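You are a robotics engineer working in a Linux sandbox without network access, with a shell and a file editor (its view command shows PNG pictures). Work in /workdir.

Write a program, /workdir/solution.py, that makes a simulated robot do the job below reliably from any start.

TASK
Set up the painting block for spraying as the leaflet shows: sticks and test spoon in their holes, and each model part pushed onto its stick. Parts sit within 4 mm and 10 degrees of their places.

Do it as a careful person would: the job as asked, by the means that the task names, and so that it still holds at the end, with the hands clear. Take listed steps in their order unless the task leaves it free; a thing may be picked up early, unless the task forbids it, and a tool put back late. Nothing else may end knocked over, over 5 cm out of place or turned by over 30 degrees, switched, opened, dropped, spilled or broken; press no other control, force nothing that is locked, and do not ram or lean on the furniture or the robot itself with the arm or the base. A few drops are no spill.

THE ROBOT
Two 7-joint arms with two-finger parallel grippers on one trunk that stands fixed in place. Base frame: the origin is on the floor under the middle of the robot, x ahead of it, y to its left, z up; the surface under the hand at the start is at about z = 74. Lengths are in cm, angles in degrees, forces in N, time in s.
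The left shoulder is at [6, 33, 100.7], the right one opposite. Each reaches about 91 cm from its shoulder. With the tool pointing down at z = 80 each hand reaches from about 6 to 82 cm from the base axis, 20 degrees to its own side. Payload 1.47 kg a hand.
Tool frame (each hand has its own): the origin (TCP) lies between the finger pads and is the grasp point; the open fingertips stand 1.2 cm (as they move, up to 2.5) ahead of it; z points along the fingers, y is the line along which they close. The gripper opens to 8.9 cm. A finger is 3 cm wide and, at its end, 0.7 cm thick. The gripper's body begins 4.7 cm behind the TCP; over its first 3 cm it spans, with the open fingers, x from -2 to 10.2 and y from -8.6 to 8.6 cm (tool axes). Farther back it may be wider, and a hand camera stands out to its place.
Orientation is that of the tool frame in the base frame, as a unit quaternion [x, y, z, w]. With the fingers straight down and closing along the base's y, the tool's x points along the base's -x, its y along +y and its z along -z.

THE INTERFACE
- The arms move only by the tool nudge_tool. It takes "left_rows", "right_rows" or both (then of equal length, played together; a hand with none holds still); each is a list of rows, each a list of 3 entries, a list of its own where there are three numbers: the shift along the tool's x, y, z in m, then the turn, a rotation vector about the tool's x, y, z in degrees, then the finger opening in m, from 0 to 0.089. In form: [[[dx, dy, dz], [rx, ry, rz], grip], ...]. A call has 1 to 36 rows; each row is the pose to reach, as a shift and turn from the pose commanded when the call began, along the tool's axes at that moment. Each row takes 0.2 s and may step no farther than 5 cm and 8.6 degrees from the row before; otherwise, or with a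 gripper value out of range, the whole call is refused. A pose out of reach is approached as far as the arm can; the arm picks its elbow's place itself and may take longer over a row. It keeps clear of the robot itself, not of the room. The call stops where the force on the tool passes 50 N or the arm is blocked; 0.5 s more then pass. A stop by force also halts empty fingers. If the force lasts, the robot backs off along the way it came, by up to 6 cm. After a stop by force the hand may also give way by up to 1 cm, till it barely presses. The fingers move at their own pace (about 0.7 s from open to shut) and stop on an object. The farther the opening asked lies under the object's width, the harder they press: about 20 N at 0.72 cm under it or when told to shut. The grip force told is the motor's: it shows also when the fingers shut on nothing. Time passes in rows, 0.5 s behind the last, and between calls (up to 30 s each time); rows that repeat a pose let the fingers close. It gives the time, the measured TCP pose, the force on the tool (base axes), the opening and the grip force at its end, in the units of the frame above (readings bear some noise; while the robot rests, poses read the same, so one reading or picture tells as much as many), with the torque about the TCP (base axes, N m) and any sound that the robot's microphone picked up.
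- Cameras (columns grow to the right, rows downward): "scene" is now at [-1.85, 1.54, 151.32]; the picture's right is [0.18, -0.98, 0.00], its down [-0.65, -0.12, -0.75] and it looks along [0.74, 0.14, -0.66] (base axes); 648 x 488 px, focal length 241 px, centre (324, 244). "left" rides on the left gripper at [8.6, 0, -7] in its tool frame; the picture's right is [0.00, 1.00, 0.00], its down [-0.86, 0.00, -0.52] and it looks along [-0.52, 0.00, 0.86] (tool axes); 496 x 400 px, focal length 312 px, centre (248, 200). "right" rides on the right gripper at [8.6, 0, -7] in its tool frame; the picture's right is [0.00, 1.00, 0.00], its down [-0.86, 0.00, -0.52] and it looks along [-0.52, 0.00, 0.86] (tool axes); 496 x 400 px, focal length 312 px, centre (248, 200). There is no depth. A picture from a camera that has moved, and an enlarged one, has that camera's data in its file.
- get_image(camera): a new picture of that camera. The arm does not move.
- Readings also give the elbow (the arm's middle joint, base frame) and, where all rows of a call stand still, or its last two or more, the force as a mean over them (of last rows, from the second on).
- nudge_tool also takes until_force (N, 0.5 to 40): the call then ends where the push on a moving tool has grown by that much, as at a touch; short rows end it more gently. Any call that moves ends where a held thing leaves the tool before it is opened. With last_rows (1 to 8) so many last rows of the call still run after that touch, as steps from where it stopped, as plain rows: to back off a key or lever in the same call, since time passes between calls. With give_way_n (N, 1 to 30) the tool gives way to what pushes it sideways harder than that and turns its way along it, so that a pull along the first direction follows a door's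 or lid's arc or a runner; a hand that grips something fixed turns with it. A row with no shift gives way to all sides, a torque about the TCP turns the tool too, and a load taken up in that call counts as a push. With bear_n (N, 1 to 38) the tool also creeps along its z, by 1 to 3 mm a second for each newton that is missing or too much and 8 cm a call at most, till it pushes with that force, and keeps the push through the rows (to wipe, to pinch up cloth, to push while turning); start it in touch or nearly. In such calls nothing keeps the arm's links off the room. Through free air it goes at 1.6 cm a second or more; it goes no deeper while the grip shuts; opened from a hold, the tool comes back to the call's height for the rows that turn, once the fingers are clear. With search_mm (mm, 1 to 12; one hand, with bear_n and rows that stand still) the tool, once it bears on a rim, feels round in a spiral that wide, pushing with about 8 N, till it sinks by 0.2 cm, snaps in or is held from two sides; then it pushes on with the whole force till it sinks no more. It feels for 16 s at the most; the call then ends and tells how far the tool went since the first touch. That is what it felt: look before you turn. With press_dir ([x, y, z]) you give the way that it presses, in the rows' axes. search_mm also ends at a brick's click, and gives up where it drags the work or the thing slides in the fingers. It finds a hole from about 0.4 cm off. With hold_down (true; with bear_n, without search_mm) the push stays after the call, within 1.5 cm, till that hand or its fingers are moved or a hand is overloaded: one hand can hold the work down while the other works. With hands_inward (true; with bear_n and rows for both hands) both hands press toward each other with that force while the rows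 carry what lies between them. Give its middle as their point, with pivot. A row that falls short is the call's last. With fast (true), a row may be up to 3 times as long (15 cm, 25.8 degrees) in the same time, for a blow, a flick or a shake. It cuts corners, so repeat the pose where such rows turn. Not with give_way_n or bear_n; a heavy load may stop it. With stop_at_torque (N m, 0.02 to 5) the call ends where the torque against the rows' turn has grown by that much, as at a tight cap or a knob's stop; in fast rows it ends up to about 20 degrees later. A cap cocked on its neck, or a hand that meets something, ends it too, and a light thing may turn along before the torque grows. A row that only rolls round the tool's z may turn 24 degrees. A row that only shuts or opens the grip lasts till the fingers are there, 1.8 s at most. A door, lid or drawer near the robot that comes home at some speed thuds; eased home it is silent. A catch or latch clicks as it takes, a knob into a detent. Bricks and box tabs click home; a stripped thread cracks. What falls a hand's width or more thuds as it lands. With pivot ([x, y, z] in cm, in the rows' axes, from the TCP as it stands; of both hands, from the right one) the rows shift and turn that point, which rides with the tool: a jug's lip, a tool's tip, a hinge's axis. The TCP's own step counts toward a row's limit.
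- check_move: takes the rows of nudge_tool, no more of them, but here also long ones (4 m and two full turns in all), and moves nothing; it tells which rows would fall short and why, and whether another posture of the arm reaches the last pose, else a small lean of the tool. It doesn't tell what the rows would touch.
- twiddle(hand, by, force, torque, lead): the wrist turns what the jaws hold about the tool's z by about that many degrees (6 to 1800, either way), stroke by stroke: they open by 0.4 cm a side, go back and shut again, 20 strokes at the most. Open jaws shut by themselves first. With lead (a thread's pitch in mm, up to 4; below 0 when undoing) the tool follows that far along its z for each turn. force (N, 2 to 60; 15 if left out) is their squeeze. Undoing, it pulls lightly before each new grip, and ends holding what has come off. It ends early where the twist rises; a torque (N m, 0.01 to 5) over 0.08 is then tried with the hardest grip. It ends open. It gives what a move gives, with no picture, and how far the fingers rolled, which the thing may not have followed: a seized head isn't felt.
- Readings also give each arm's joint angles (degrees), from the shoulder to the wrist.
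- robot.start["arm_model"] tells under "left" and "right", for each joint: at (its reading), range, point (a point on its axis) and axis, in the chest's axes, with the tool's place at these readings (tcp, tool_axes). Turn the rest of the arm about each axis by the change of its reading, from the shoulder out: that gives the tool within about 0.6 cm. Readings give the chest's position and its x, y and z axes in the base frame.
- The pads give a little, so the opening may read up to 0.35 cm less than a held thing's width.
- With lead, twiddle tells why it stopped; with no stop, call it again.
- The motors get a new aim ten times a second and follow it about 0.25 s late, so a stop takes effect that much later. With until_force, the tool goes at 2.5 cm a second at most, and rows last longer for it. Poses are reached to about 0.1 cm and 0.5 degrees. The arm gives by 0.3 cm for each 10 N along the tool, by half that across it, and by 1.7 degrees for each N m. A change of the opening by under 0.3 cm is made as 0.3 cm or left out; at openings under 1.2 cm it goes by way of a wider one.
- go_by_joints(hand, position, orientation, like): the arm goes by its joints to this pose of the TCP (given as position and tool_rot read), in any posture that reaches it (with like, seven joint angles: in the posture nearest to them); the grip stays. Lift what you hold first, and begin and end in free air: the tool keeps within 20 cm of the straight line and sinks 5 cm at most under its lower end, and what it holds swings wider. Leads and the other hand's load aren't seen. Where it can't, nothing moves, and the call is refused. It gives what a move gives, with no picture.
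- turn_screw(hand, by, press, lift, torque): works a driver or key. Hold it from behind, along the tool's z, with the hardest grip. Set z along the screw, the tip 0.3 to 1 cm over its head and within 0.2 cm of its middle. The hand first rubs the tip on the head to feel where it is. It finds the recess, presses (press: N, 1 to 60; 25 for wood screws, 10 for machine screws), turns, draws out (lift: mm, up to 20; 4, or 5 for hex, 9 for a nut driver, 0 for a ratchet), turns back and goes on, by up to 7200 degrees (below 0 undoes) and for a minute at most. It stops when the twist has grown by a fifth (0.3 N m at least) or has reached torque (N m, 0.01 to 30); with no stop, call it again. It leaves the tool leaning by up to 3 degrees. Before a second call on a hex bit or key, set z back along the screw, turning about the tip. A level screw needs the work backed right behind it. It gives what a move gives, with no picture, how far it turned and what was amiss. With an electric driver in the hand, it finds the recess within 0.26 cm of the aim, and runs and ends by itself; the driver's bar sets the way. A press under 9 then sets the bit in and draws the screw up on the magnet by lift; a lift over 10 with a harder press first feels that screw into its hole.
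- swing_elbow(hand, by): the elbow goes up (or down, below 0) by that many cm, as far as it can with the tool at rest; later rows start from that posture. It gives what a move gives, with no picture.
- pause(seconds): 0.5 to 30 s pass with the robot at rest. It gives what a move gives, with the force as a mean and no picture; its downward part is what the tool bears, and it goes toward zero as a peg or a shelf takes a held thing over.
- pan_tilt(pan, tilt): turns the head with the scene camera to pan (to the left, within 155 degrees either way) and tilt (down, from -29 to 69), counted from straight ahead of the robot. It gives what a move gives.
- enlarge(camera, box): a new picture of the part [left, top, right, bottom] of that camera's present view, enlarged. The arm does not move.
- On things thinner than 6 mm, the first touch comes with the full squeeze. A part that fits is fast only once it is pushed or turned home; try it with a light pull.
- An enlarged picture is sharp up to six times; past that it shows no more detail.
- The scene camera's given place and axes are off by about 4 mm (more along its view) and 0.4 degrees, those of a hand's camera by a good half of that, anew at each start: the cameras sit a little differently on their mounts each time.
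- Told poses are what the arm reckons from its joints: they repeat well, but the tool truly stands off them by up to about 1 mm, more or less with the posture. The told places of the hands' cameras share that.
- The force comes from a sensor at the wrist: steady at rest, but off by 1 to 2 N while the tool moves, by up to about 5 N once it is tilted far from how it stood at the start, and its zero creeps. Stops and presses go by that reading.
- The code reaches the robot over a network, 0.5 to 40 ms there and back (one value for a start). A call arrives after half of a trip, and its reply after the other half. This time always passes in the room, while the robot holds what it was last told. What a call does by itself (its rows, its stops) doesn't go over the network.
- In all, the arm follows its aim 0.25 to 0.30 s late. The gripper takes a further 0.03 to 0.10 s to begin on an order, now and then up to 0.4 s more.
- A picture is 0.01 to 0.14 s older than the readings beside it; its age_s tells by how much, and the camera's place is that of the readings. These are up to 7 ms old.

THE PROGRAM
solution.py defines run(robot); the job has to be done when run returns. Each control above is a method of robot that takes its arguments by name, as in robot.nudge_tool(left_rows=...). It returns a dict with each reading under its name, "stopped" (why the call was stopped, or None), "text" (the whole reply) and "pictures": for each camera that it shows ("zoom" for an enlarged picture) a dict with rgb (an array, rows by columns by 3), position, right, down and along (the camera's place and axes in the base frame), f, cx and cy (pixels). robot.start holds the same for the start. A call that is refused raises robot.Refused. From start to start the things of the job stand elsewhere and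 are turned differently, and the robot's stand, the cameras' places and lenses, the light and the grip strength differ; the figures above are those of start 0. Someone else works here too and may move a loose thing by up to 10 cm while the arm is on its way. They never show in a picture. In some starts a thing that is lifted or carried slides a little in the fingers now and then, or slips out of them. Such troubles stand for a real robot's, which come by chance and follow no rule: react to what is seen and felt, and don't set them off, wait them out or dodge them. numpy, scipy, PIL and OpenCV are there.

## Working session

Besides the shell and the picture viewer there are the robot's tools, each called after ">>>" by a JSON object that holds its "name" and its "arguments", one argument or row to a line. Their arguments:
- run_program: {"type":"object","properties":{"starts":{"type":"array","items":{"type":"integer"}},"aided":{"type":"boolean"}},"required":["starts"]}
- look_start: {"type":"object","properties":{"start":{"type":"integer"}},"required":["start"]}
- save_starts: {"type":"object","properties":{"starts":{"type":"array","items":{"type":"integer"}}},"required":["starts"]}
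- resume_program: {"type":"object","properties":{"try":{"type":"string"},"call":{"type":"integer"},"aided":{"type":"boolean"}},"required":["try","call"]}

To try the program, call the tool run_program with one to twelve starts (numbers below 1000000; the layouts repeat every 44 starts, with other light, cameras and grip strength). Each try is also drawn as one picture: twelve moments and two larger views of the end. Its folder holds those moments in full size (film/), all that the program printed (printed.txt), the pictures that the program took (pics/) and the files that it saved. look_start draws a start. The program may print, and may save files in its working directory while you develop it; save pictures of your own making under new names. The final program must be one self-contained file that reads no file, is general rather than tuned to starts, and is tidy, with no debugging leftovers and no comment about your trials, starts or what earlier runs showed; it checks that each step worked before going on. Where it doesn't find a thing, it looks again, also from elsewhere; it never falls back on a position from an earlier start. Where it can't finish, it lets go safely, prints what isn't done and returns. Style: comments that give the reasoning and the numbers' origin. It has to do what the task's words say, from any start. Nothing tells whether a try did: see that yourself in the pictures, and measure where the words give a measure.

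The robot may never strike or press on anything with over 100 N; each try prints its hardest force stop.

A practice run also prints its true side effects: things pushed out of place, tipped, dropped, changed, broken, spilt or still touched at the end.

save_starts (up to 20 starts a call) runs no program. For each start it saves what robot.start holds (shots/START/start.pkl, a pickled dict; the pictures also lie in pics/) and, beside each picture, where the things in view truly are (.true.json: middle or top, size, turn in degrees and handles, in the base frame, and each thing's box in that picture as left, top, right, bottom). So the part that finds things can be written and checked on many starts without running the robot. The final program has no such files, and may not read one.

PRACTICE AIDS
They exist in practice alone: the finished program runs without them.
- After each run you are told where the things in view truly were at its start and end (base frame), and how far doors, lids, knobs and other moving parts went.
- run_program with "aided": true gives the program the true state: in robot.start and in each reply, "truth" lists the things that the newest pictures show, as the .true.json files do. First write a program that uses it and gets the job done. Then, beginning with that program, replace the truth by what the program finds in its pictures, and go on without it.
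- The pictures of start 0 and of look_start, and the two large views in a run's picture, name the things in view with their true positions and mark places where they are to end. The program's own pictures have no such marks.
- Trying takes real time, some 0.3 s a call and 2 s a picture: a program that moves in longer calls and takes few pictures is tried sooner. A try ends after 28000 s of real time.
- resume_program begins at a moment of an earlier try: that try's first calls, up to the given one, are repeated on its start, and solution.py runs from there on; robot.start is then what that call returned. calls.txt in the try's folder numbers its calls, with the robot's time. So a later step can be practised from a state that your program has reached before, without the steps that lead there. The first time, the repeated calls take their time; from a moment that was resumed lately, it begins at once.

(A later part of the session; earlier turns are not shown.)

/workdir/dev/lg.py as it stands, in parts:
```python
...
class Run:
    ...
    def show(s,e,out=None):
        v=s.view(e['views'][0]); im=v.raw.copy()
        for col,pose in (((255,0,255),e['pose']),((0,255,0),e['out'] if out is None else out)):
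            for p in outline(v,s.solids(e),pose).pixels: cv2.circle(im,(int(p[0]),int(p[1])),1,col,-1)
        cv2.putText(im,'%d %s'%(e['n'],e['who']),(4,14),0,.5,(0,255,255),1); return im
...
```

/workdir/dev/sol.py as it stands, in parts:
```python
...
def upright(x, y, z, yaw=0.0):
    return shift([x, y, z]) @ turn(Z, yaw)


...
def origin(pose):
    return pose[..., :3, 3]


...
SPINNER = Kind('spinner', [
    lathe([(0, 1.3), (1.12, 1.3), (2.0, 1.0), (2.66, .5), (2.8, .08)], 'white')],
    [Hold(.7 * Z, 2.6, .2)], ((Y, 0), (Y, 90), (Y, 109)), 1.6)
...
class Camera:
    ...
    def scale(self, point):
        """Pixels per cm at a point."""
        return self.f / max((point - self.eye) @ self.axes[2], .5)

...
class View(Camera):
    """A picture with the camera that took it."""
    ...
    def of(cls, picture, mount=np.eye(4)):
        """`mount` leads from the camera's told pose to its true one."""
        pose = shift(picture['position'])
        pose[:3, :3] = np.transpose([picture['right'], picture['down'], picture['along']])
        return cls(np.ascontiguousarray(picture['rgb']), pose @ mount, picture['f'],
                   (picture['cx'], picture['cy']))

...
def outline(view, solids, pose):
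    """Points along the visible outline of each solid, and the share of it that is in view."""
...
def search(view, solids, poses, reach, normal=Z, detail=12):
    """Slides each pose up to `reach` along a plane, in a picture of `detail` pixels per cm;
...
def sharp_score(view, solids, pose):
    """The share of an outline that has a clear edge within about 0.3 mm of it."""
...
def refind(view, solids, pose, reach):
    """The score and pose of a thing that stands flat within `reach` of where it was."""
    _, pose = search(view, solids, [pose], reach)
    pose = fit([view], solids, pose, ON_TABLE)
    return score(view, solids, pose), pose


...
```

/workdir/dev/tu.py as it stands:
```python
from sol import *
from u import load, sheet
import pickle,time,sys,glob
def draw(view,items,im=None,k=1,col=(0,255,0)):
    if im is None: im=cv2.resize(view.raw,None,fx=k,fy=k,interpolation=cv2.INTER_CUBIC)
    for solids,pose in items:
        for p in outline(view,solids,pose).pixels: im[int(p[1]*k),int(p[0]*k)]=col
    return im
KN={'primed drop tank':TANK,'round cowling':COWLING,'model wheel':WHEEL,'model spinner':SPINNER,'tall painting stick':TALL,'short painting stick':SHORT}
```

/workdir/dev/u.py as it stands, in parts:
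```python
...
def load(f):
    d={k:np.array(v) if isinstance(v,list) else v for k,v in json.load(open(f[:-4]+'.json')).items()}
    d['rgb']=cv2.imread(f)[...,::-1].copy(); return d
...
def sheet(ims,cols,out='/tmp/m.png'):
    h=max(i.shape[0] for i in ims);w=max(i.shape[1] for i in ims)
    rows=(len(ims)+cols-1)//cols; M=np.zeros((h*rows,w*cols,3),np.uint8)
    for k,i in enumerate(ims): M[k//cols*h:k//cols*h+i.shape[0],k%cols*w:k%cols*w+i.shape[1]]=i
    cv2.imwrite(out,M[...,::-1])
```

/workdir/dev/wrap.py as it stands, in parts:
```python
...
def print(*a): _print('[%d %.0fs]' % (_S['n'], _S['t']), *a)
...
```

View /tmp/m.png

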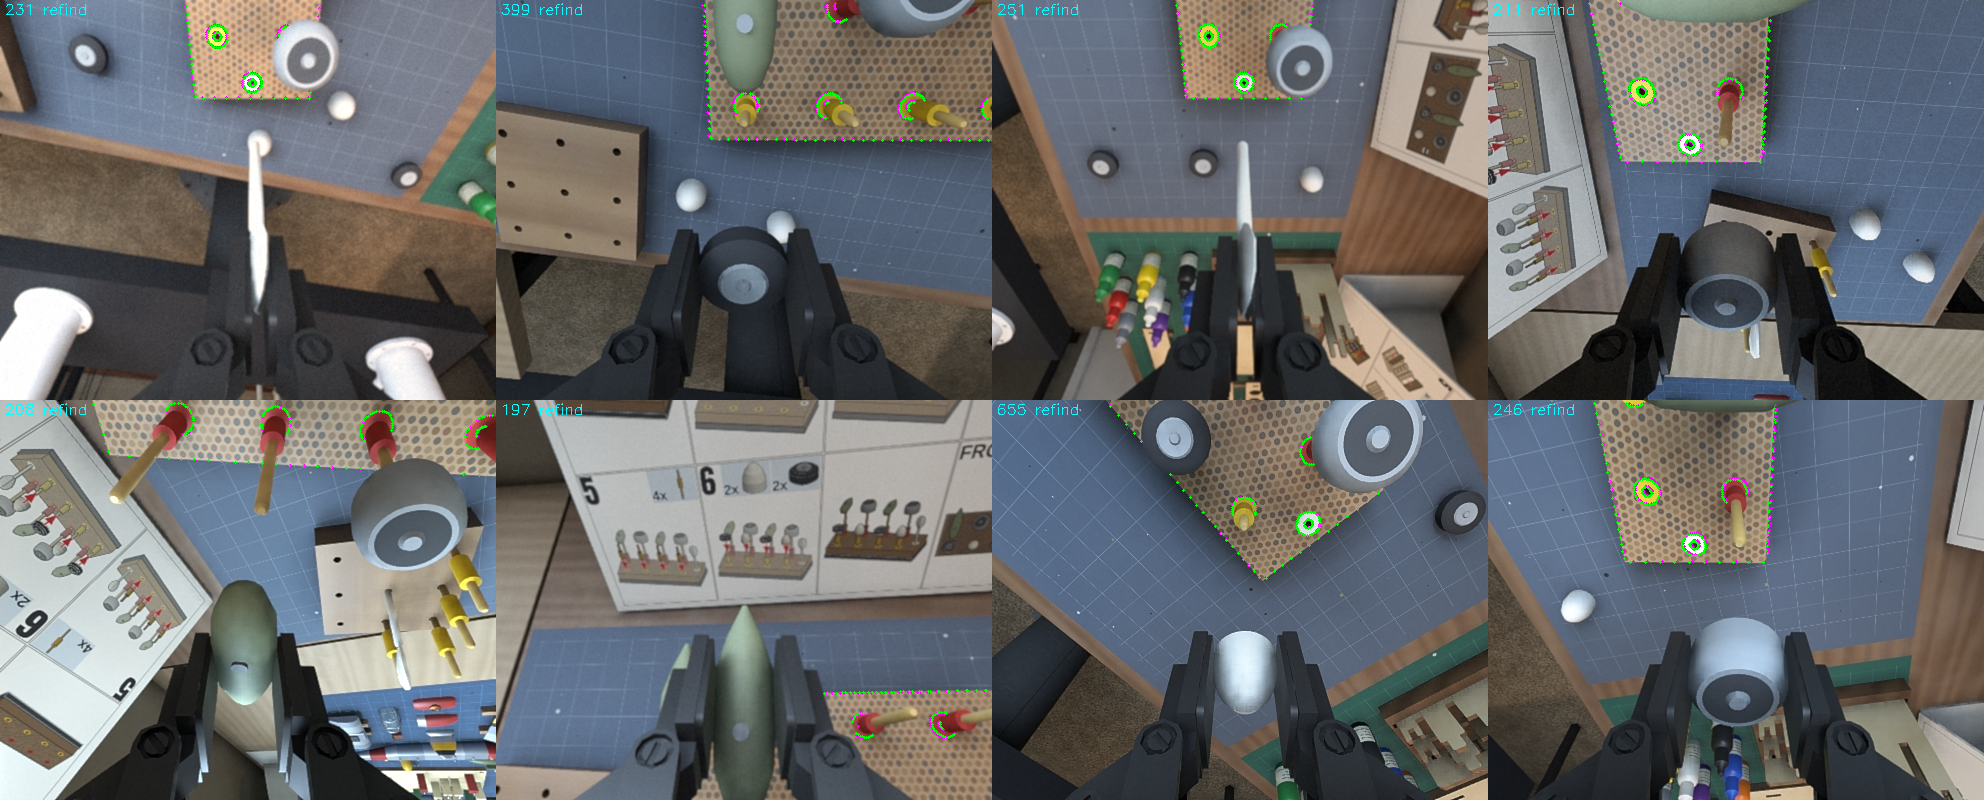

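```bash
cd /workdir/runs; awk '/^\[170 /,/^\[189 /' 017_start1/printed.txt | cut -c1-220; echo; awk '/^\[35[0-9] .*PICK/,/Traceback/' 017_start19/printed.txt | cut -c1-200 | head -60
```

```text
[170 293s]   locate cowling 0.79 err [-2.04 13.09 11.78] tilt 1.8/0 off [ 0.28 -0.13  0.04] 
[170 293s] PICK drop tank [ 80.84 -12.97  74.  ] right cost 21.4 tilt -15 w 2.3 -> ('block', 'drop tank 2') cpu 141
[174 334s]   locate drop tank 0.79 err [ 0.01  0.02 -0.  ] tilt 0.0/0 yaw 0.1
[177 337s]   locate drop tank 0.79 err [ 0.    0.04 -0.03] tilt 0.0/0 yaw 0.1
[181 342s]    >> nudge_tool heard: thud | stopped in row 7 (right hand): the held thing left the tool; the commanded pose is now the measured one F [-0.1, -0.2, -0.5] w 0.0
[183 346s]   fixture 0.85 block [63.54 11.02 73.98] -167.03 true [63.6, 11.0] -167.0
[184 346s]   locate tall stick 0.71 err [-0.01  0.03  0.03] tilt 1.6/2
[184 346s] drop tank 2: the drop tank has left the fingers
[189 354s] survey [('wheel', 50.9, 24.2, 0), ('wheel', 45.4, -12.3, 0), ('cowli', 70.5, -4.2, 0), ('spinn', 51.6, -1.3, 0), ('spinn', 45.6, 6.0, 0), ('drop ', 87.3, -6.2, 0)]

[354 628s] PICK short stick [51.01 36.93 74.61] left cost 1.8 tilt -10 w 0.6 -> ('block', 'short stick 3') cpu 155
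[356 636s]   fixture 0.88 stand [55.06 32.66 74.01] -91.19
[357 636s]   locate short stick 0.76 err [-0.03 -0.11  0.06] tilt 2.2/3
[360 639s]   locate short stick 0.79 err [-0.01 -0.12  0.06] tilt 2.3/3
[366 649s]   fixture 0.74 block [60.87  7.23 74.  ] -101.47 true [61.0, 7.3] -101.0
[367 649s]   grip 0.68 w 0.6 d [-0.04  0.02  0.  ] [ 0.25 -0.65 -0.02] err [-0.04 -0.09 -0.04] tilt 0.7/0
[370 655s]   hole 0.00 [60.87  7.23 74.  ]
[371 655s]   grip 0.44 w 0.6 d [-0.26  0.03 -0.05] [  0.1  -13.08   0.09] err [-0.92  0.05  0.07] tilt 13.1/0
[373 660s]   touch True left [ 0.01 -0.03  3.34] F [0.4 0.5 0.8] load z 77.35
[375 660s]   hole 0.30 [60.87  7.23 74.  ]
[376 660s]   grip 0.57 w 0.6 d [-0.09  0.01  0.01] [ 0.06 -6.36 -0.09] err [-1.34  0.14  0.08] tilt 6.5/13
[378 665s]   touch True left [ 0.   -0.05  3.35] F [0.3 0.6 0.6] load z 77.34
[380 666s]   hole 0.20 [60.87  7.23 74.  ]
[381 666s]   grip 0.46 w 0.6 d [0.04 0.01 0.03] [0.05 0.37 0.03] err [-1.27  0.09  0.22] tilt 0.4/19
[383 670s]   touch True left [0.04 0.06 3.6 ] F [0.5 0.5 0.6] load z 77.60
[385 671s]   hole 0.17 [60.87  7.23 74.  ]
[386 671s]   grip 0.58 w 0.6 d [ 0.02 -0.01  0.01] [-0.02 -0.67 -0.05] err [-1.25  0.13  0.2 ] tilt 0.8/19
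[388 675s]   touch True left [0.03 0.02 3.6 ] F [0.7 0.5 0.4] load z 77.60
[390 676s]   hole 0.12 [60.87  7.23 74.  ]
[391 676s]   grip 0.59 w 0.6 d [-0.01  0.03 -0.01] [ 0.01 -0.19 -0.05] err [-1.23  0.18  0.24] tilt 0.2/19
[393 680s]   touch True left [0.02 0.01 3.57] F [0.5 0.6 0.3] load z 77.57
[395 681s]   hole 0.10 [60.87  7.23 74.  ]
[396 681s]   grip 0.43 w 0.6 d [0.02 0.02 0.01] [-0.01 -0.27 -0.02] err [-1.28  0.09  0.15] tilt 0.4/19
[398 685s]   touch True left [-0.01  0.01  3.58] F [0.7 0.5 0.7] load z 77.57
[400 686s]   hole 0.10 [60.87  7.23 74.  ]
[401 686s]   grip 0.44 w 0.6 d [ 0.01 -0.01  0.01] [-0.09 -0.38 -0.04] err [-1.32  0.12  0.21] tilt 0.5/20
[403 690s]   touch True left [ 0.02 -0.05  3.58] F [0.5 0.4 0.7] load z 77.58
[405 691s]   hole 0.15 [60.87  7.23 74.  ]
[406 691s]   grip 0.46 w 0.6 d [-0.03  0.02 -0.02] [ 0.02  0.96 -0.01] err [-1.31  0.    0.2 ] tilt 1.0/20
[408 696s]   touch True left [0.06 0.01 3.65] F [0.4 0.5 0.5] load z 77.65
[408 696s] short stick 3: the short stick stops on the rim
[412 702s]   fixture 0.79 stand [55.05 32.67 74.01] -91.03
[413 702s]   grip 0.43 w 0.6 d [0.03 0.03 0.02] [-0.01 -0.33 -0.02] err [-0.79  0.9   0.22] tilt 0.3/19
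[416 706s]   hole 0.09 [55.05 32.67 74.01]
[417 706s]   grip 0.39 w 0.6 d [0.01 0.01 0.01] [-0.02  0.27 -0.04] err [-0.78  0.97  0.24] tilt 0.1/19
[419 714s]   touch False left [-0.09 -0.03 -0.02] F [ 0.1 -0.8  1. ] load z 73.80
[423 718s]   locate short stick 0.35 err [-0.44  0.99  0.75] tilt 0.4/90
Traceback (most recent call last):
```

```bash
cd /workdir/dev; cat > a.py <<'E'
from lg import *
r=Run('017_start1')
for m in r.moves:
    if 175<=m['n']<=182: print(m['n'],{k.split('_',1)[-1]:v for k,v in m['r'].items() if 'elbow' not in k}, len(m['kw'].get('right_rows',[])))
ims=[r.show(e) for e in r.fits if e['n']==177][-1:]
r=Run('017_start19')
for n in (360,367,370,371,376,381,413): ims+=[r.show(e) for e in r.fits if e['n']==n][-1:]
sheet(ims,4)
E
OMP_NUM_THREADS=1 python3 a.py
```

```text
175 {'stopped': None, 's': 334.8, 'position': [80.73, -12.01, 93.58], 'tool_rot': [0.703, 0.673, 0.229, 0.018], 'force': [0.0, -0.5, -0.7], 'wrist_torque': [0.04, -0.05, 0.07], 'gripper_width': 3.73, 'gripper_force': 0.1, 'joint angles': [11.8, 49.5, 2.2, 58.0, 13.0, 49.1, -81.1], "right joints allow a turn about the tool's z of": [270.0, -110.0]} 1
176 {'stopped': None, 's': 336.6, 'position': [80.67, -12.1, 80.65], 'tool_rot': [0.718, 0.677, 0.161, -0.018], 'force': [0.0, -0.4, -0.6], 'wrist_torque': [0.05, -0.03, 0.05], 'gripper_width': 3.73, 'gripper_force': 0.0, 'joint angles': [11.9, 67.2, 2.4, 43.7, 11.0, 54.6, -79.2], "right joints allow a turn about the tool's z of": [260.0, -100.0]} 6
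178 {'stopped': None, 's': 339.1, 'position': [80.64, -11.96, 77.35], 'tool_rot': [0.718, 0.677, 0.162, -0.018], 'force': [0.0, -0.3, -0.4], 'wrist_torque': [0.03, -0.02, 0.05], 'gripper_width': 3.73, 'gripper_force': 0.1, 'joint angles': [12.0, 70.1, 2.7, 43.8, 11.0, 51.5, -79.8], "right joints allow a turn about the tool's z of": [260.0, -100.0]} 9
179 {'stopped': None, 's': 340.2, 'position': [80.62, -11.93, 77.3], 'tool_rot': [0.719, 0.676, 0.159, -0.016], 'force': [0.0, -0.5, -0.4], 'mean force': [0.02, -0.39, -0.36], 'wrist_torque': [0.05, -0.04, 0.05], 'gripper_width': 2.36, 'gripper_force': 27.8, 'joint angles': [12.2, 70.1, 2.5, 43.8, 10.8, 51.5, -79.5], "right joints allow a turn about the tool's z of": [260.0, -100.0]} 2
180 {'stopped': None, 's': 341.5, 'position': [80.6, -11.99, 81.1], 'tool_rot': [0.719, 0.676, 0.159, -0.016], 'force': [-0.1, -0.6, -0.7], 'wrist_torque': [0.07, -0.04, 0.05], 'gripper_width': 2.36, 'gripper_force': 27.7, 'joint angles': [12.0, 66.6, 2.5, 44.1, 10.4, 54.8, -78.8], "right joints allow a turn about the tool's z of": [260.0, -100.0]} 4
181 {'stopped': 'stopped in row 7 (right hand): the held thing left the tool; the commanded pose is now the measured one', 's': 343.8, 'position': [80.62, -11.97, 93.44], 'tool_rot': [0.712, 0.673, 0.202, 0.006], 'force': [-0.1, -0.2, -0.5], 'wrist_torque': [0.02, -0.05, 0.04], 'gripper_width': 0.0, 'gripper_force': 21.8, 'joint angles': [13.2, 53.3, -0.5, 50.1, 13.5, 56.6, -79.2], "right joints allow a turn about the tool's z of": [260.0, -110.0]} 7
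182 {'stopped': None, 's': 346.2, 'position': [63.14, 4.89, 93.43], 'tool_rot': [0.607, 0.779, 0.153, -0.04], 'force': [0.1, -0.3, -0.5], 'wrist_torque': [0.05, -0.01, 0.05], 'gripper_width': 0.0, 'gripper_force': 21.9, 'joint angles': [26.6, 33.5, 5.6, 81.1, 9.6, 51.0, -78.4], "right joints allow a turn about the tool's z of": [270.0, -120.0]} 7
```

View /tmp/m.png

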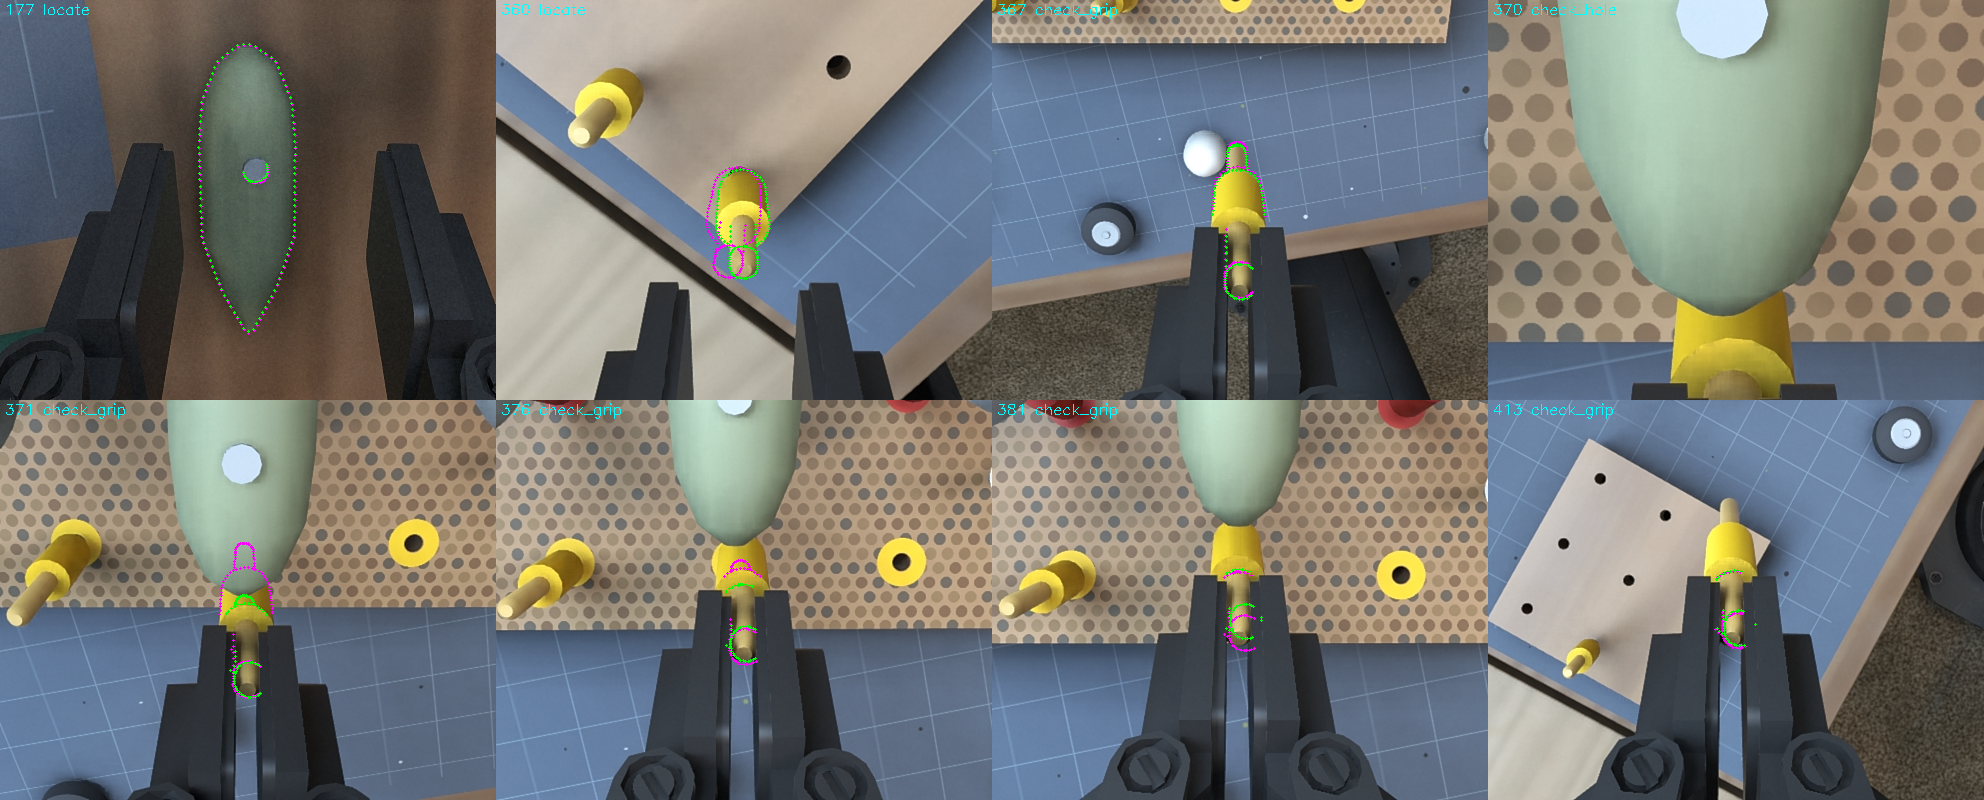

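```bash
cd /workdir/dev; cat > a.py <<'E'
import re,glob,numpy as np
for f in sorted(glob.glob('../runs/017_*/printed.txt')):
    pick=''
    for l in open(f):
        if 'PICK' in l: pick=l.strip()[:90]
        m=re.search(r'grip ([\d.]+) w ([\d.]+) d \[(.*?)\] \[(.*?)\]( err \[(.*?)\] tilt ([\d.]+)/(\d+))?',l)
        if m:
            d=np.array(m[3].split(),float); r=np.array(m[4].split(),float); e=np.array(m[6].split(),float) if m[6] else np.zeros(3)
            if np.linalg.norm(e)>3: e*=0
            if np.linalg.norm(d)>.14 or np.linalg.norm(r)>3 or abs(e[2])>.15 or float(m[1])<.4:
                if '19' in f and int(l[1:].split()[0])>370: continue
                print(f[12:19],pick[pick.index('PICK')+5:].split('[')[0],pick.split('cost')[1][:20],'|',l.strip()[:150])
E
python3 a.py | head -60; awk '/^\[342 /,/Traceback/' ../runs/017_start11/printed.txt | cut -c1-150 | head -16
```

```text
start1/ tall stick   0.7 tilt -10 w 0.6  | [45 110s]   grip 0.47 w 0.59 d [-0.23 -0.04 -0.07] [-0.31  1.84  0.16] err [-0.07  0.11  0.01] tilt 4.7/4
start1/ tall stick   0.2 tilt -0 w 0.6 - | [72 148s]   grip 0.64 w 0.59 d [-0.31 -0.02  0.31] [0.05 2.07 0.04] err [-0.21 -0.   -0.22] tilt 2.3/1
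start1/ tall stick   0.0 tilt 0 w 0.6 -> | [95 179s]   grip 0.67 w 0.59 d [-0.33 -0.07  0.29] [-0.23  1.61 -0.1 ] err [-0.25  0.04 -0.28] tilt 2.0/1
start1/ tall stick   0.2 tilt 0 w 0.6 -> | [118 213s]   grip 0.61 w 0.59 d [-0.27  0.01  0.2 ] [-0.22  0.83  0.08] err [-0.24 -0.02 -0.17] tilt 0.9/0
start1/ cowling   0.5 tilt -5 w 3.8 - | [208 480s]   grip 0.76 w 3.76 d [0.02 0.16 0.04] [0.21 0.66 0.22] err [-0.06  0.03 -0.06] tilt 0.7/0
start1/ test spoon   1.6 tilt 5 w 0.6 -> | [235 526s]   grip 0.61 w 0.59 d [ 0.14 -0.06  0.  ] [ 0.22  0.2  -0.19]
start1/ test spoon   1.6 tilt 5 w 0.6 -> | [239 530s]   grip 0.56 w 0.59 d [ 0.25 -0.03  0.01] [-0.03  1.75  1.32]
start1/ test spoon   1.6 tilt 5 w 0.6 -> | [244 534s]   grip 0.61 w 0.59 d [-0.04 -0.01  0.  ] [ 0.06 -3.12  0.8 ]
start1/ test spoon   1.6 tilt 4 w 0.6 -> | [344 739s]   grip 0.51 w 0.65 d [ 0.25 -0.01 -0.  ] [0.24 0.94 0.65]
start1/ test spoon   1.6 tilt 4 w 0.6 -> | [349 743s]   grip 0.56 w 0.65 d [ 0.01 -0.02  0.01] [ 0.18 -3.93  0.37]
start1/ short stick   1.8 tilt 5 w 0.6 -> | [372 794s]   grip 0.58 w 0.59 d [-0.14 -0.06 -0.02] [-0.56  3.36  0.03] err [-0.1  -0.07  0.03] tilt 3.8/3
start1/ short stick   1.8 tilt 5 w 0.6 -> | [376 798s]   grip 0.57 w 0.59 d [0.17 0.02 0.02] [-0.29 -2.28 -0.06] err [-0.11  0.04 -0.03] tilt 2.8/3
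start1/ wheel   0.3 tilt -5 w 3.4 - | [468 933s]   grip 0.83 w 3.28 d [-0.09  0.03 -0.41] [-0.03  2.3   0.1 ] err [-0.   0.1 -0. ] tilt 2.4/2
start10 tall stick   1.5 tilt -20 w 0.6  | [141 270s]   grip 0.51 w 0.6 d [-0.19  0.07  0.07] [ 0.2   0.1  -0.12] err [-0.03 -0.09 -0.12] tilt 6.3/7
start10 drop tank   1.0 tilt -15 w 2.3  | [212 386s]   grip 0.85 w 2.32 d [-0.13 -0.1  -0.04] [ 0.26 -0.44 -0.49] err [ 0.08 -0.    0.  ] tilt 0.3/1 yaw -0.4
start10 cowling   0.9 tilt -15 w 3.8  | [257 456s]   grip 0.76 w 3.88 d [ 0.2  -0.03  0.07] [-0.1   0.43 -0.03] err [  0.37 -15.4    4.25] tilt 0.2/2
start10 test spoon   0.6 tilt -5 w 0.6 - | [280 504s]   grip 0.70 w 0.64 d [0.11 0.03 0.02] [-0.15  2.93  0.8 ]
start10 short stick   1.3 tilt -15 w 0.6  | [355 639s]   grip 0.73 w 0.6 d [-0.08  0.12 -0.02] [0.05 0.17 0.03] err [-0.01 -0.04  0.06] tilt 0.5/1
start10 short stick   1.7 tilt -10 w 0.6  | [387 686s]   grip 0.35 w 0.6 d [0.08 0.02 0.03] [ 0.17 -0.98  0.08] err [-0.01 -0.13  0.2 ] tilt 1.1/0
start10 short stick   0.8 tilt -15 w 0.6  | [407 718s]   grip 0.75 w 0.6 d [-0.19  0.03  0.03] [0.1  2.35 0.07] err [-0.08 -0.04 -0.16] tilt 4.7/5
start10 wheel   0.4 tilt 0 w 3.4 -> | [567 1073s]   grip 0.69 w 3.36 d [0.04 0.03 0.04] [-0.07  0.28 -0.02] err [ 0.18 -0.02  0.18] tilt 0.4/0
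start11 tall stick   0.9 tilt -10 w 0.6  | [51 118s]   grip 0.66 w 0.59 d [-0.17  0.01 -0.05] [ 0.02  1.71 -0.11] err [-0.01 -0.02  0.04] tilt 2.1/1
start11 tall stick   1.1 tilt -20 w 0.6  | [116 211s]   grip 0.49 w 0.59 d [-0.21 -0.01 -0.12] [ 0.38  1.87 -0.22] err [-0.11 -0.1   0.01] tilt 8.1/7
start11 tall stick   1.1 tilt -20 w 0.6  | [120 215s]   grip 0.55 w 0.59 d [ 0.28 -0.    0.11] [0.26 0.03 0.12] err [ 0.18 -0.09 -0.03] tilt 0.6/2
start11 tall stick   1.1 tilt -20 w 0.6  | [125 220s]   grip 0.54 w 0.59 d [-0.21  0.02 -0.08] [-0.3  -1.28 -0.14] err [-0.04 -0.04  0.02] tilt 1.5/2
start11 test spoon   17.3 tilt -24 w 0.6 | [385 768s]   grip 0.49 w 0.59 d [ 0.14 -0.01  0.06] [0.75 0.54 0.32]
start15 tall stick   0.8 tilt -5 w 0.6 - | [48 114s]   grip 0.70 w 0.6 d [-0.28  0.16  0.33] [ 0.45  0.48 -0.13] err [-0.11  0.13 -0.39] tilt 6.6/6
start15 tall stick   0.8 tilt -5 w 0.6 - | [52 118s]   grip 0.69 w 0.6 d [-0.16 -0.02 -0.04] [-0.08  1.7   0.15] err [-0.15  0.27 -0.31] tilt 1.8/0
start15 tall stick   0.2 tilt -10 w 0.6  | [95 187s]   grip 0.61 w 0.56 d [-0.19  0.03 -0.06] [ 0.53  1.5  -0.17] err [-0.08  0.02  0.05] tilt 4.5/4
start15 drop tank   10.9 tilt -56 w 2.3 | [201 410s]   grip 0.55 w 2.32 d [-0.04  0.16 -0.03] [0.1  0.05 0.14] err [ 0.13 -0.04 -0.08] tilt 0.2/2 yaw -0.0
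start15 drop tank   3.0 tilt -32 w 2.3  | [226 472s]   grip 0.73 w 2.32 d [0.12 0.   0.12] [-0.    0.35 -0.04] err [ 0.04  0.04 -0.04] tilt 0.2/0 yaw -0.5
start15 cowling   1.9 tilt -26 w 3.8  | [257 511s]   grip 0.67 w 3.88 d [-0.13 -0.02  0.22] [ 0.05 -0.01  0.16] err [  0.08 -11.55   2.35] tilt 0.0/1
start15 test spoon   5.9 tilt 16 w 0.6 - | [313 622s]   grip 0.59 w 0.64 d [ 0.15  0.01 -0.02] [ 0.1   2.31 -0.02]
start15 test spoon   5.9 tilt 16 w 0.6 - | [318 627s]   grip 0.63 w 0.64 d [-0.08  0.    0.02] [ 0.44 -4.    0.78]
start15 test spoon   5.9 tilt 19 w 0.6 - | [352 696s]   grip 0.73 w 0.64 d [-0.08 -0.02  0.03] [ 0.21 -3.22  0.27]
start15 test spoon   5.9 tilt 16 w 0.6 - | [377 756s]   grip 0.67 w 0.64 d [ 0.14  0.08 -0.02] [0.28 0.06 1.28]
start15 test spoon   5.9 tilt 16 w 0.6 - | [381 760s]   grip 0.64 w 0.64 d [ 0.2  -0.03 -0.03] [0.64 2.25 1.89]
start15 test spoon   5.9 tilt 16 w 0.6 - | [386 764s]   grip 0.65 w 0.64 d [-0.08  0.07  0.03] [-0.33 -3.62 -1.53]
start15 short stick   2.3 tilt -10 w 0.6  | [413 833s]   grip 0.37 w 0.6 d [-0.04  0.   -0.01] [ 0.23 -0.29  0.1 ] err [-0.05 -0.03  0.04] tilt 0.7/1
start19 tall stick   0.2 tilt 0 w 0.6 -> | [83 171s]   grip 0.59 w 0.6 d [-0.18  0.01 -0.01] [0.23 0.73 0.09] err [-0.05 -0.13 -0.06] tilt 0.7/0
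start19 short stick   1.8 tilt -10 w 0.6  | [324 581s]   grip 0.37 w 0.6 d [0.01 0.02 0.01] [ 0.43 -0.63  0.09] err [-0.06 -0.12 -0.01] tilt 0.8/0
start6/ tall stick   0.7 tilt 0 w 0.6 -> | [57 148s]   grip 0.61 w 0.6 d [-0.18 -0.05 -0.02] [-0.26  1.77 -0.08] err [0.07 0.04 0.04] tilt 2.7/3
start6/ tall stick   0.0 tilt -5 w 0.6 - | [84 185s]   grip 0.59 w 0.6 d [-0.21 -0.03 -0.04] [-0.21  1.64  0.06] err [ 0.02  0.12 -0.03] tilt 1.7/1
start6/ tall stick   0.2 tilt -10 w 0.6  | [105 220s]   grip 0.50 w 0.6 d [ 0.21 -0.02  0.08] [ 0.27 -2.44 -0.06] err [ 0.1  -0.05 -0.1 ] tilt 1.4/4
start6/ tall stick   0.2 tilt -10 w 0.6  | [109 224s]   grip 0.63 w 0.6 d [-0.36 -0.09  0.05] [-0.69  3.65  0.04] err [ 0.05  0.15 -0.12] tilt 3.4/3
start6/ test spoon   4.0 tilt -26 w 0.6  | [265 491s]   grip 0.63 w 0.69 d [-0.16 -0.1  -0.14] [ 0.53  1.02 -0.64]
start6/ short stick   1.9 tilt -10 w 0.6  | [297 542s]   grip 0.35 w 0.6 d [0.04 0.03 0.02] [ 0.37 -0.36  0.01] err [-0.01 -0.01  0.03] tilt 0.5/1
start6/ short stick   1.0 tilt -20 w 0.6  | [320 579s]   grip 0.63 w 0.6 d [ 0.26 -0.02  0.11] [-0.22  0.51 -0.05] err [0.23 0.07 0.09] tilt 0.7/0
start6/ short stick   1.0 tilt -20 w 0.6  | [325 585s]   grip 0.65 w 0.6 d [-0.24 -0.01 -0.1 ] [-0.21 -0.9  -0.11] err [-0.   -0.03  0.05] tilt 1.2/1
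start6/ short stick   1.0 tilt -20 w 0.6  | [330 591s]   grip 0.61 w 0.6 d [0.24 0.03 0.1 ] [0.24 1.01 0.08] err [0.28 0.04 0.31] tilt 0.9/0
start6/ short stick   2.3 tilt -10 w 0.6  | [357 640s]   grip 0.31 w 0.6 d [ 0.06 -0.04  0.02] [-0.25 -0.93 -0.01] err [0.09 0.01 0.07] tilt 1.0/1
start7/ tall stick   0.0 tilt -0 w 0.6 - | [92 181s]   grip 0.65 w 0.6 d [-0.23 -0.02  0.24] [ 0.21  1.55 -0.08] err [ 0.1  -0.12 -0.19] tilt 1.2/1
start7/ tall stick   0.0 tilt 0 w 0.6 -> | [111 212s]   grip 0.58 w 0.6 d [-0.23 -0.04 -0.04] [ 0.43  2.16 -0.24] err [0.06 0.   0.07] tilt 1.9/0
start7/ tall stick   0.0 tilt 0 w 0.6 -> | [115 216s]   grip 0.66 w 0.6 d [-0.01  0.01  0.23] [-0.   -1.1  -0.11] err [ 0.05 -0.07 -0.2 ] tilt 1.2/2
start7/ test spoon   1.8 tilt 1 w 0.6 -> | [283 492s]   grip 0.40 w 0.65 d [ 0.14 -0.04  0.02] [ 0.14 -0.25 -1.17]
start7/ short stick   2.1 tilt -10 w 0.6  | [312 558s]   grip 0.29 w 0.6 d [0.05 0.05 0.02] [ 0.5  -0.95  0.05] err [0.11 0.02 0.01] tilt 1.0/1
start8/ tall stick   0.4 tilt -10 w 0.6  | [69 149s]   grip 0.55 w 0.6 d [-0.03 -0.04 -0.  ] [-0.57 -0.27  0.39] err [ 0.07  0.   -0.19] tilt 5.7/7
start8/ test spoon   0.6 tilt 0 w 0.6 -> | [321 659s]   grip 0.71 w 0.65 d [0.21 0.   0.04] [ 0.09 -0.64  0.47]
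start8/ short stick   2.3 tilt -10 w 0.6  | [401 965s]   grip 0.66 w 0.6 d [-0.17  0.05  0.15] [ 0.31  0.82 -0.22] err [-0.09  0.03 -0.25] tilt 6.6/6
[342 723s] test spoon 1: the block is no longer where it was
[345 732s]   fixture 0.83 stand [71.68 36.88 74.  ] -101.33
[346 732s]   grip 0.61 w 0.59 d [0.05 0.06 0.03] [ 0.28 -0.4  -0.45] 
[349 736s]   hole 0.82 [71.64 36.8  74.  ]
[350 736s]   grip 0.68 w 0.59 d [0.12 0.01 0.06] [ 0.4   1.43 -0.5 ] 
[352 740s]   touch True left [0.07 0.04 2.77] F [0.  0.5 0.3] load z 76.58
[354 740s]   hole 0.92 [71.64 36.81 74.  ]
[355 740s]   grip 0.69 w 0.59 d [-0. -0. -0.] [-0.13  0.62 -0.07] 
[357 744s]   touch True left [0.05 0.07 2.8 ] F [0.  0.3 0.7] load z 76.60
[359 745s]   hole 0.92 [71.68 36.83 74.  ]
[360 745s]   grip 0.63 w 0.59 d [-0.02 -0.03 -0.01] [0.32 0.35 0.05] 
[362 748s]   touch True left [0.1  0.06 2.8 ] F [0.1 0.3 0.7] load z 76.61
[364 749s]   hole 0.92 [71.64 36.8  74.  ]
[365 749s]   grip 0.60 w 0.59 d [0.09 0.02 0.04] [0.16 0.67 0.6 ] 
[367 753s]   touch True left [0.03 0.01 2.77] F [0.  0.5 0.7] load z 76.58
[369 754s]   hole 0.92 [71.66 36.81 74.  ]
```

```bash
cd /workdir/dev; OMP_NUM_THREADS=1 python3 lg.py 017_start11 346 349 350 355 017_start1 72 017_start6 320 325 017_start7 312; awk '/^\[453 /,/^\[478 /' ../runs/017_start1/printed.txt | cut -c1-150;  for s in 1 6 7 8 10 11 15 19; do grep -E "touch" ../runs/017_start$s/printed.txt | sed -E 's/.*left \[ *[-0-9.]+ +[-0-9.]+ +([-0-9.]+) *\].*/\1/' | tr '\n' ' '; echo; done
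```

```text
[453 911s]   locate short stick 0.66 err [-0.08  0.04 -0.05] tilt 0.9/1
[453 911s] PICK wheel [ 45.4  -12.33  74.  ] left cost 0.3 tilt -5 w 3.4 -> ('block', 'wheel 1') cpu 547
[457 921s]   locate wheel 0.79 err [-0.03  0.02  0.06] tilt 0.0/0
[460 923s]   locate wheel 0.80 err [0.03 0.04 0.07] tilt 0.0/0
[466 933s]   fixture 0.47 block [63.56 11.05 74.01] -167.10 true [63.6, 11.0] -167.0
[467 933s]   locate short stick 0.67 err [-0.08  0.05  0.05] tilt 2.3/2
[468 933s]   grip 0.83 w 3.28 d [-0.09  0.03 -0.41] [-0.03  2.3   0.1 ] err [-0.   0.1 -0. ] tilt 2.4/2
[471 936s]   locate short stick 0.00 err [-0.08  0.05  0.05] tilt 2.3/2
[472 936s]   grip 0.56 w 3.28 d [0.03 0.1  0.02] [-0.05  0.54  0.22] err [-0.02  0.01  0.03] tilt 0.5/0
[474 942s]   touch True left [ 0.05 -0.05  0.62] F [-1.1 -0.1  0.7] load z 82.02
[478 946s]   locate wheel 0.81 err [-0.04  0.03  0.08] tilt 2.0/2 off [ 0.2  -0.16 -0.07] 
0.84 0.48 0.48 0.59 0.83 0.84 0.8 2.86 0.82 2.76 0.81 0.78 3.06 0.81 0.79 0.74 0.77 0.76 0.62 0.82 0.68 0.86 
0.81 0.82 0.62 0.77 0.86 0.87 0.41 0.85 0.86 3.65 0.79 0.8 3.59 3.32 1.06 1.06 0.8 0.79 0.4 0.45 0.46 0.48 0.9 0.74 
0.37 0.75 0.52 0.59 0.74 0.82 0.89 0.81 0.86 0.81 0.77 0.83 0.74 0.81 0.77 0.44 0.45 0.44 0.44 0.88 0.69 0.85 
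0.73 0.69 0.75 0.79 0.86 0.88 0.8 0.37 0.36 0.36 0.36 0.79 0.81 0.78 0.6 0.9 0.7 0.84 
0.38 0.75 0.78 0.78 0.68 2.37 0.92 0.92 0.43 0.85 0.91 0.96 0.96 0.77 0.77 0.82 3.36 1.05 1.04 0.68 0.41 0.4 0.44 0.41 0.86 0.7 
0.75 0.77 0.79 3.58 0.8 0.82 0.84 0.37 0.33 0.34 0.37 0.85 0.75 2.77 2.8 2.8 2.77 2.79 2.79 2.77 2.77 
0.49 0.9 0.81 0.78 0.87 0.9 0.36 2.31 0.88 0.58 0.89 3.02 0.83 2.72 0.85 2.98 0.79 0.8 0.85 0.79 0.78 0.42 0.47 0.45 0.48 0.86 0.71 0.43 0.4 0.39 0.41 
0.36 0.42 0.77 0.74 0.74 0.77 0.81 0.88 0.85 0.43 0.89 0.7 0.79 0.81 3.34 3.35 3.6 3.6 3.57 3.58 3.58 3.65 -0.02 
```

View /tmp/m.png

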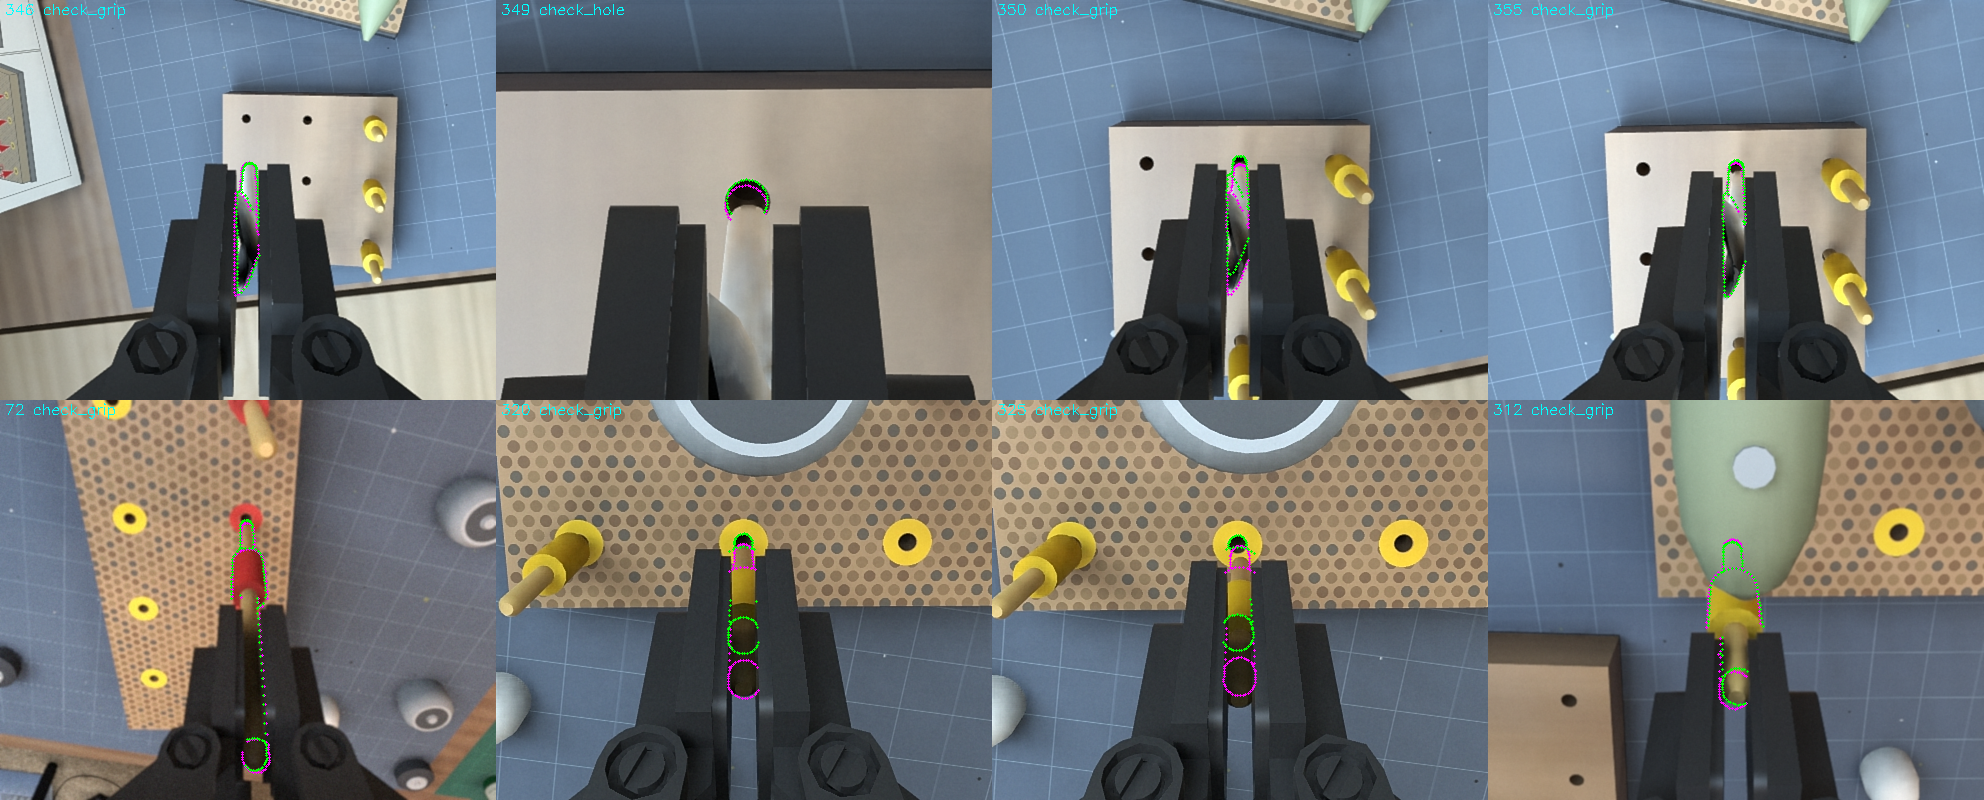

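```bash
cd /workdir/dev; grep -h "TRUE" ../runs/017_start1/printed.txt | sed -n 2p | cut -c1-600; cat tu.py; cat > a.py <<'E'
from lg import *
import json
ims=[]
for run,k,pts in (('017_start1',None,[(57.5,42.5),(45.6,6.0),(51.6,-1.3)]),('017_start6',-1,[(80.08,-8.04),(52.2,8.5)])):
    r=Run(run); z=[f for f in r.pics if 'zoom' in f and cv2.imread(f).shape[1]>600]
    f=z[2] if k is None else z[k]; j=json.load(open(f[:-4]+'.json')); j['rgb']=cv2.imread(f)[...,::-1]; v=View.of(j); im=v.raw.copy()
    for p in pts:
        s,pose=refind(v,SPINNER.solids,upright(*p,74),1.2); print(run,p,s,sharp_score(v,SPINNER.solids,pose),v.scale(origin(pose)))
        for q in outline(v,SPINNER.solids,pose).pixels: cv2.circle(im,(int(q[0]),int(q[1])),0,(255,0,0),-1)
    ims.append(im)
r=Run('017_start1'); z=[f for f in r.pics if 'zoom' in f and cv2.imread(f).shape[1]>600]; ims.append(cv2.imread(z[3])[...,::-1].copy())
sheet(ims,3)
E
OMP_NUM_THREADS=1 python3 a.py
```

```text
[189 354s] TRUE [('block', 63.6, 11.0, 75.8, 0), ('wheel', 51.0, 24.2, 74.7, 0), ('spinn', 45.6, 6.0, 75.4, 0), ('wheel', 45.4, -12.4, 74.7, 0), ('spinn', 51.7, -1.4, 75.4, 0), ('tank', 87.5, -6.4, 75.1, 145), ('cowli', 70.6, -4.2, 75.1, 0)]
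from sol import *
from u import load, sheet
import pickle,time,sys,glob
def draw(view,items,im=None,k=1,col=(0,255,0)):
    if im is None: im=cv2.resize(view.raw,None,fx=k,fy=k,interpolation=cv2.INTER_CUBIC)
    for solids,pose in items:
        for p in outline(view,solids,pose).pixels: im[int(p[1]*k),int(p[0]*k)]=col
    return im
KN={'primed drop tank':TANK,'round cowling':COWLING,'model wheel':WHEEL,'model spinner':SPINNER,'tall painting stick':TALL,'short painting stick':SHORT}
017_start1 (57.5, 42.5) 0.5263086557388306 0.37055667755323934 7.59172629392633
017_start1 (45.6, 6.0) 0.7132164835929871 0.7813444234056028 8.606058215688398
017_start1 (51.6, -1.3) 0.7230285406112671 0.7909653939382364 8.32335573697386
017_start6 (80.08, -8.04) 0.5915195345878601 0.5071030467322808 7.254147002414171
017_start6 (52.2, 8.5) 0.6612072587013245 0.7563921035317122 8.481850406051384
```

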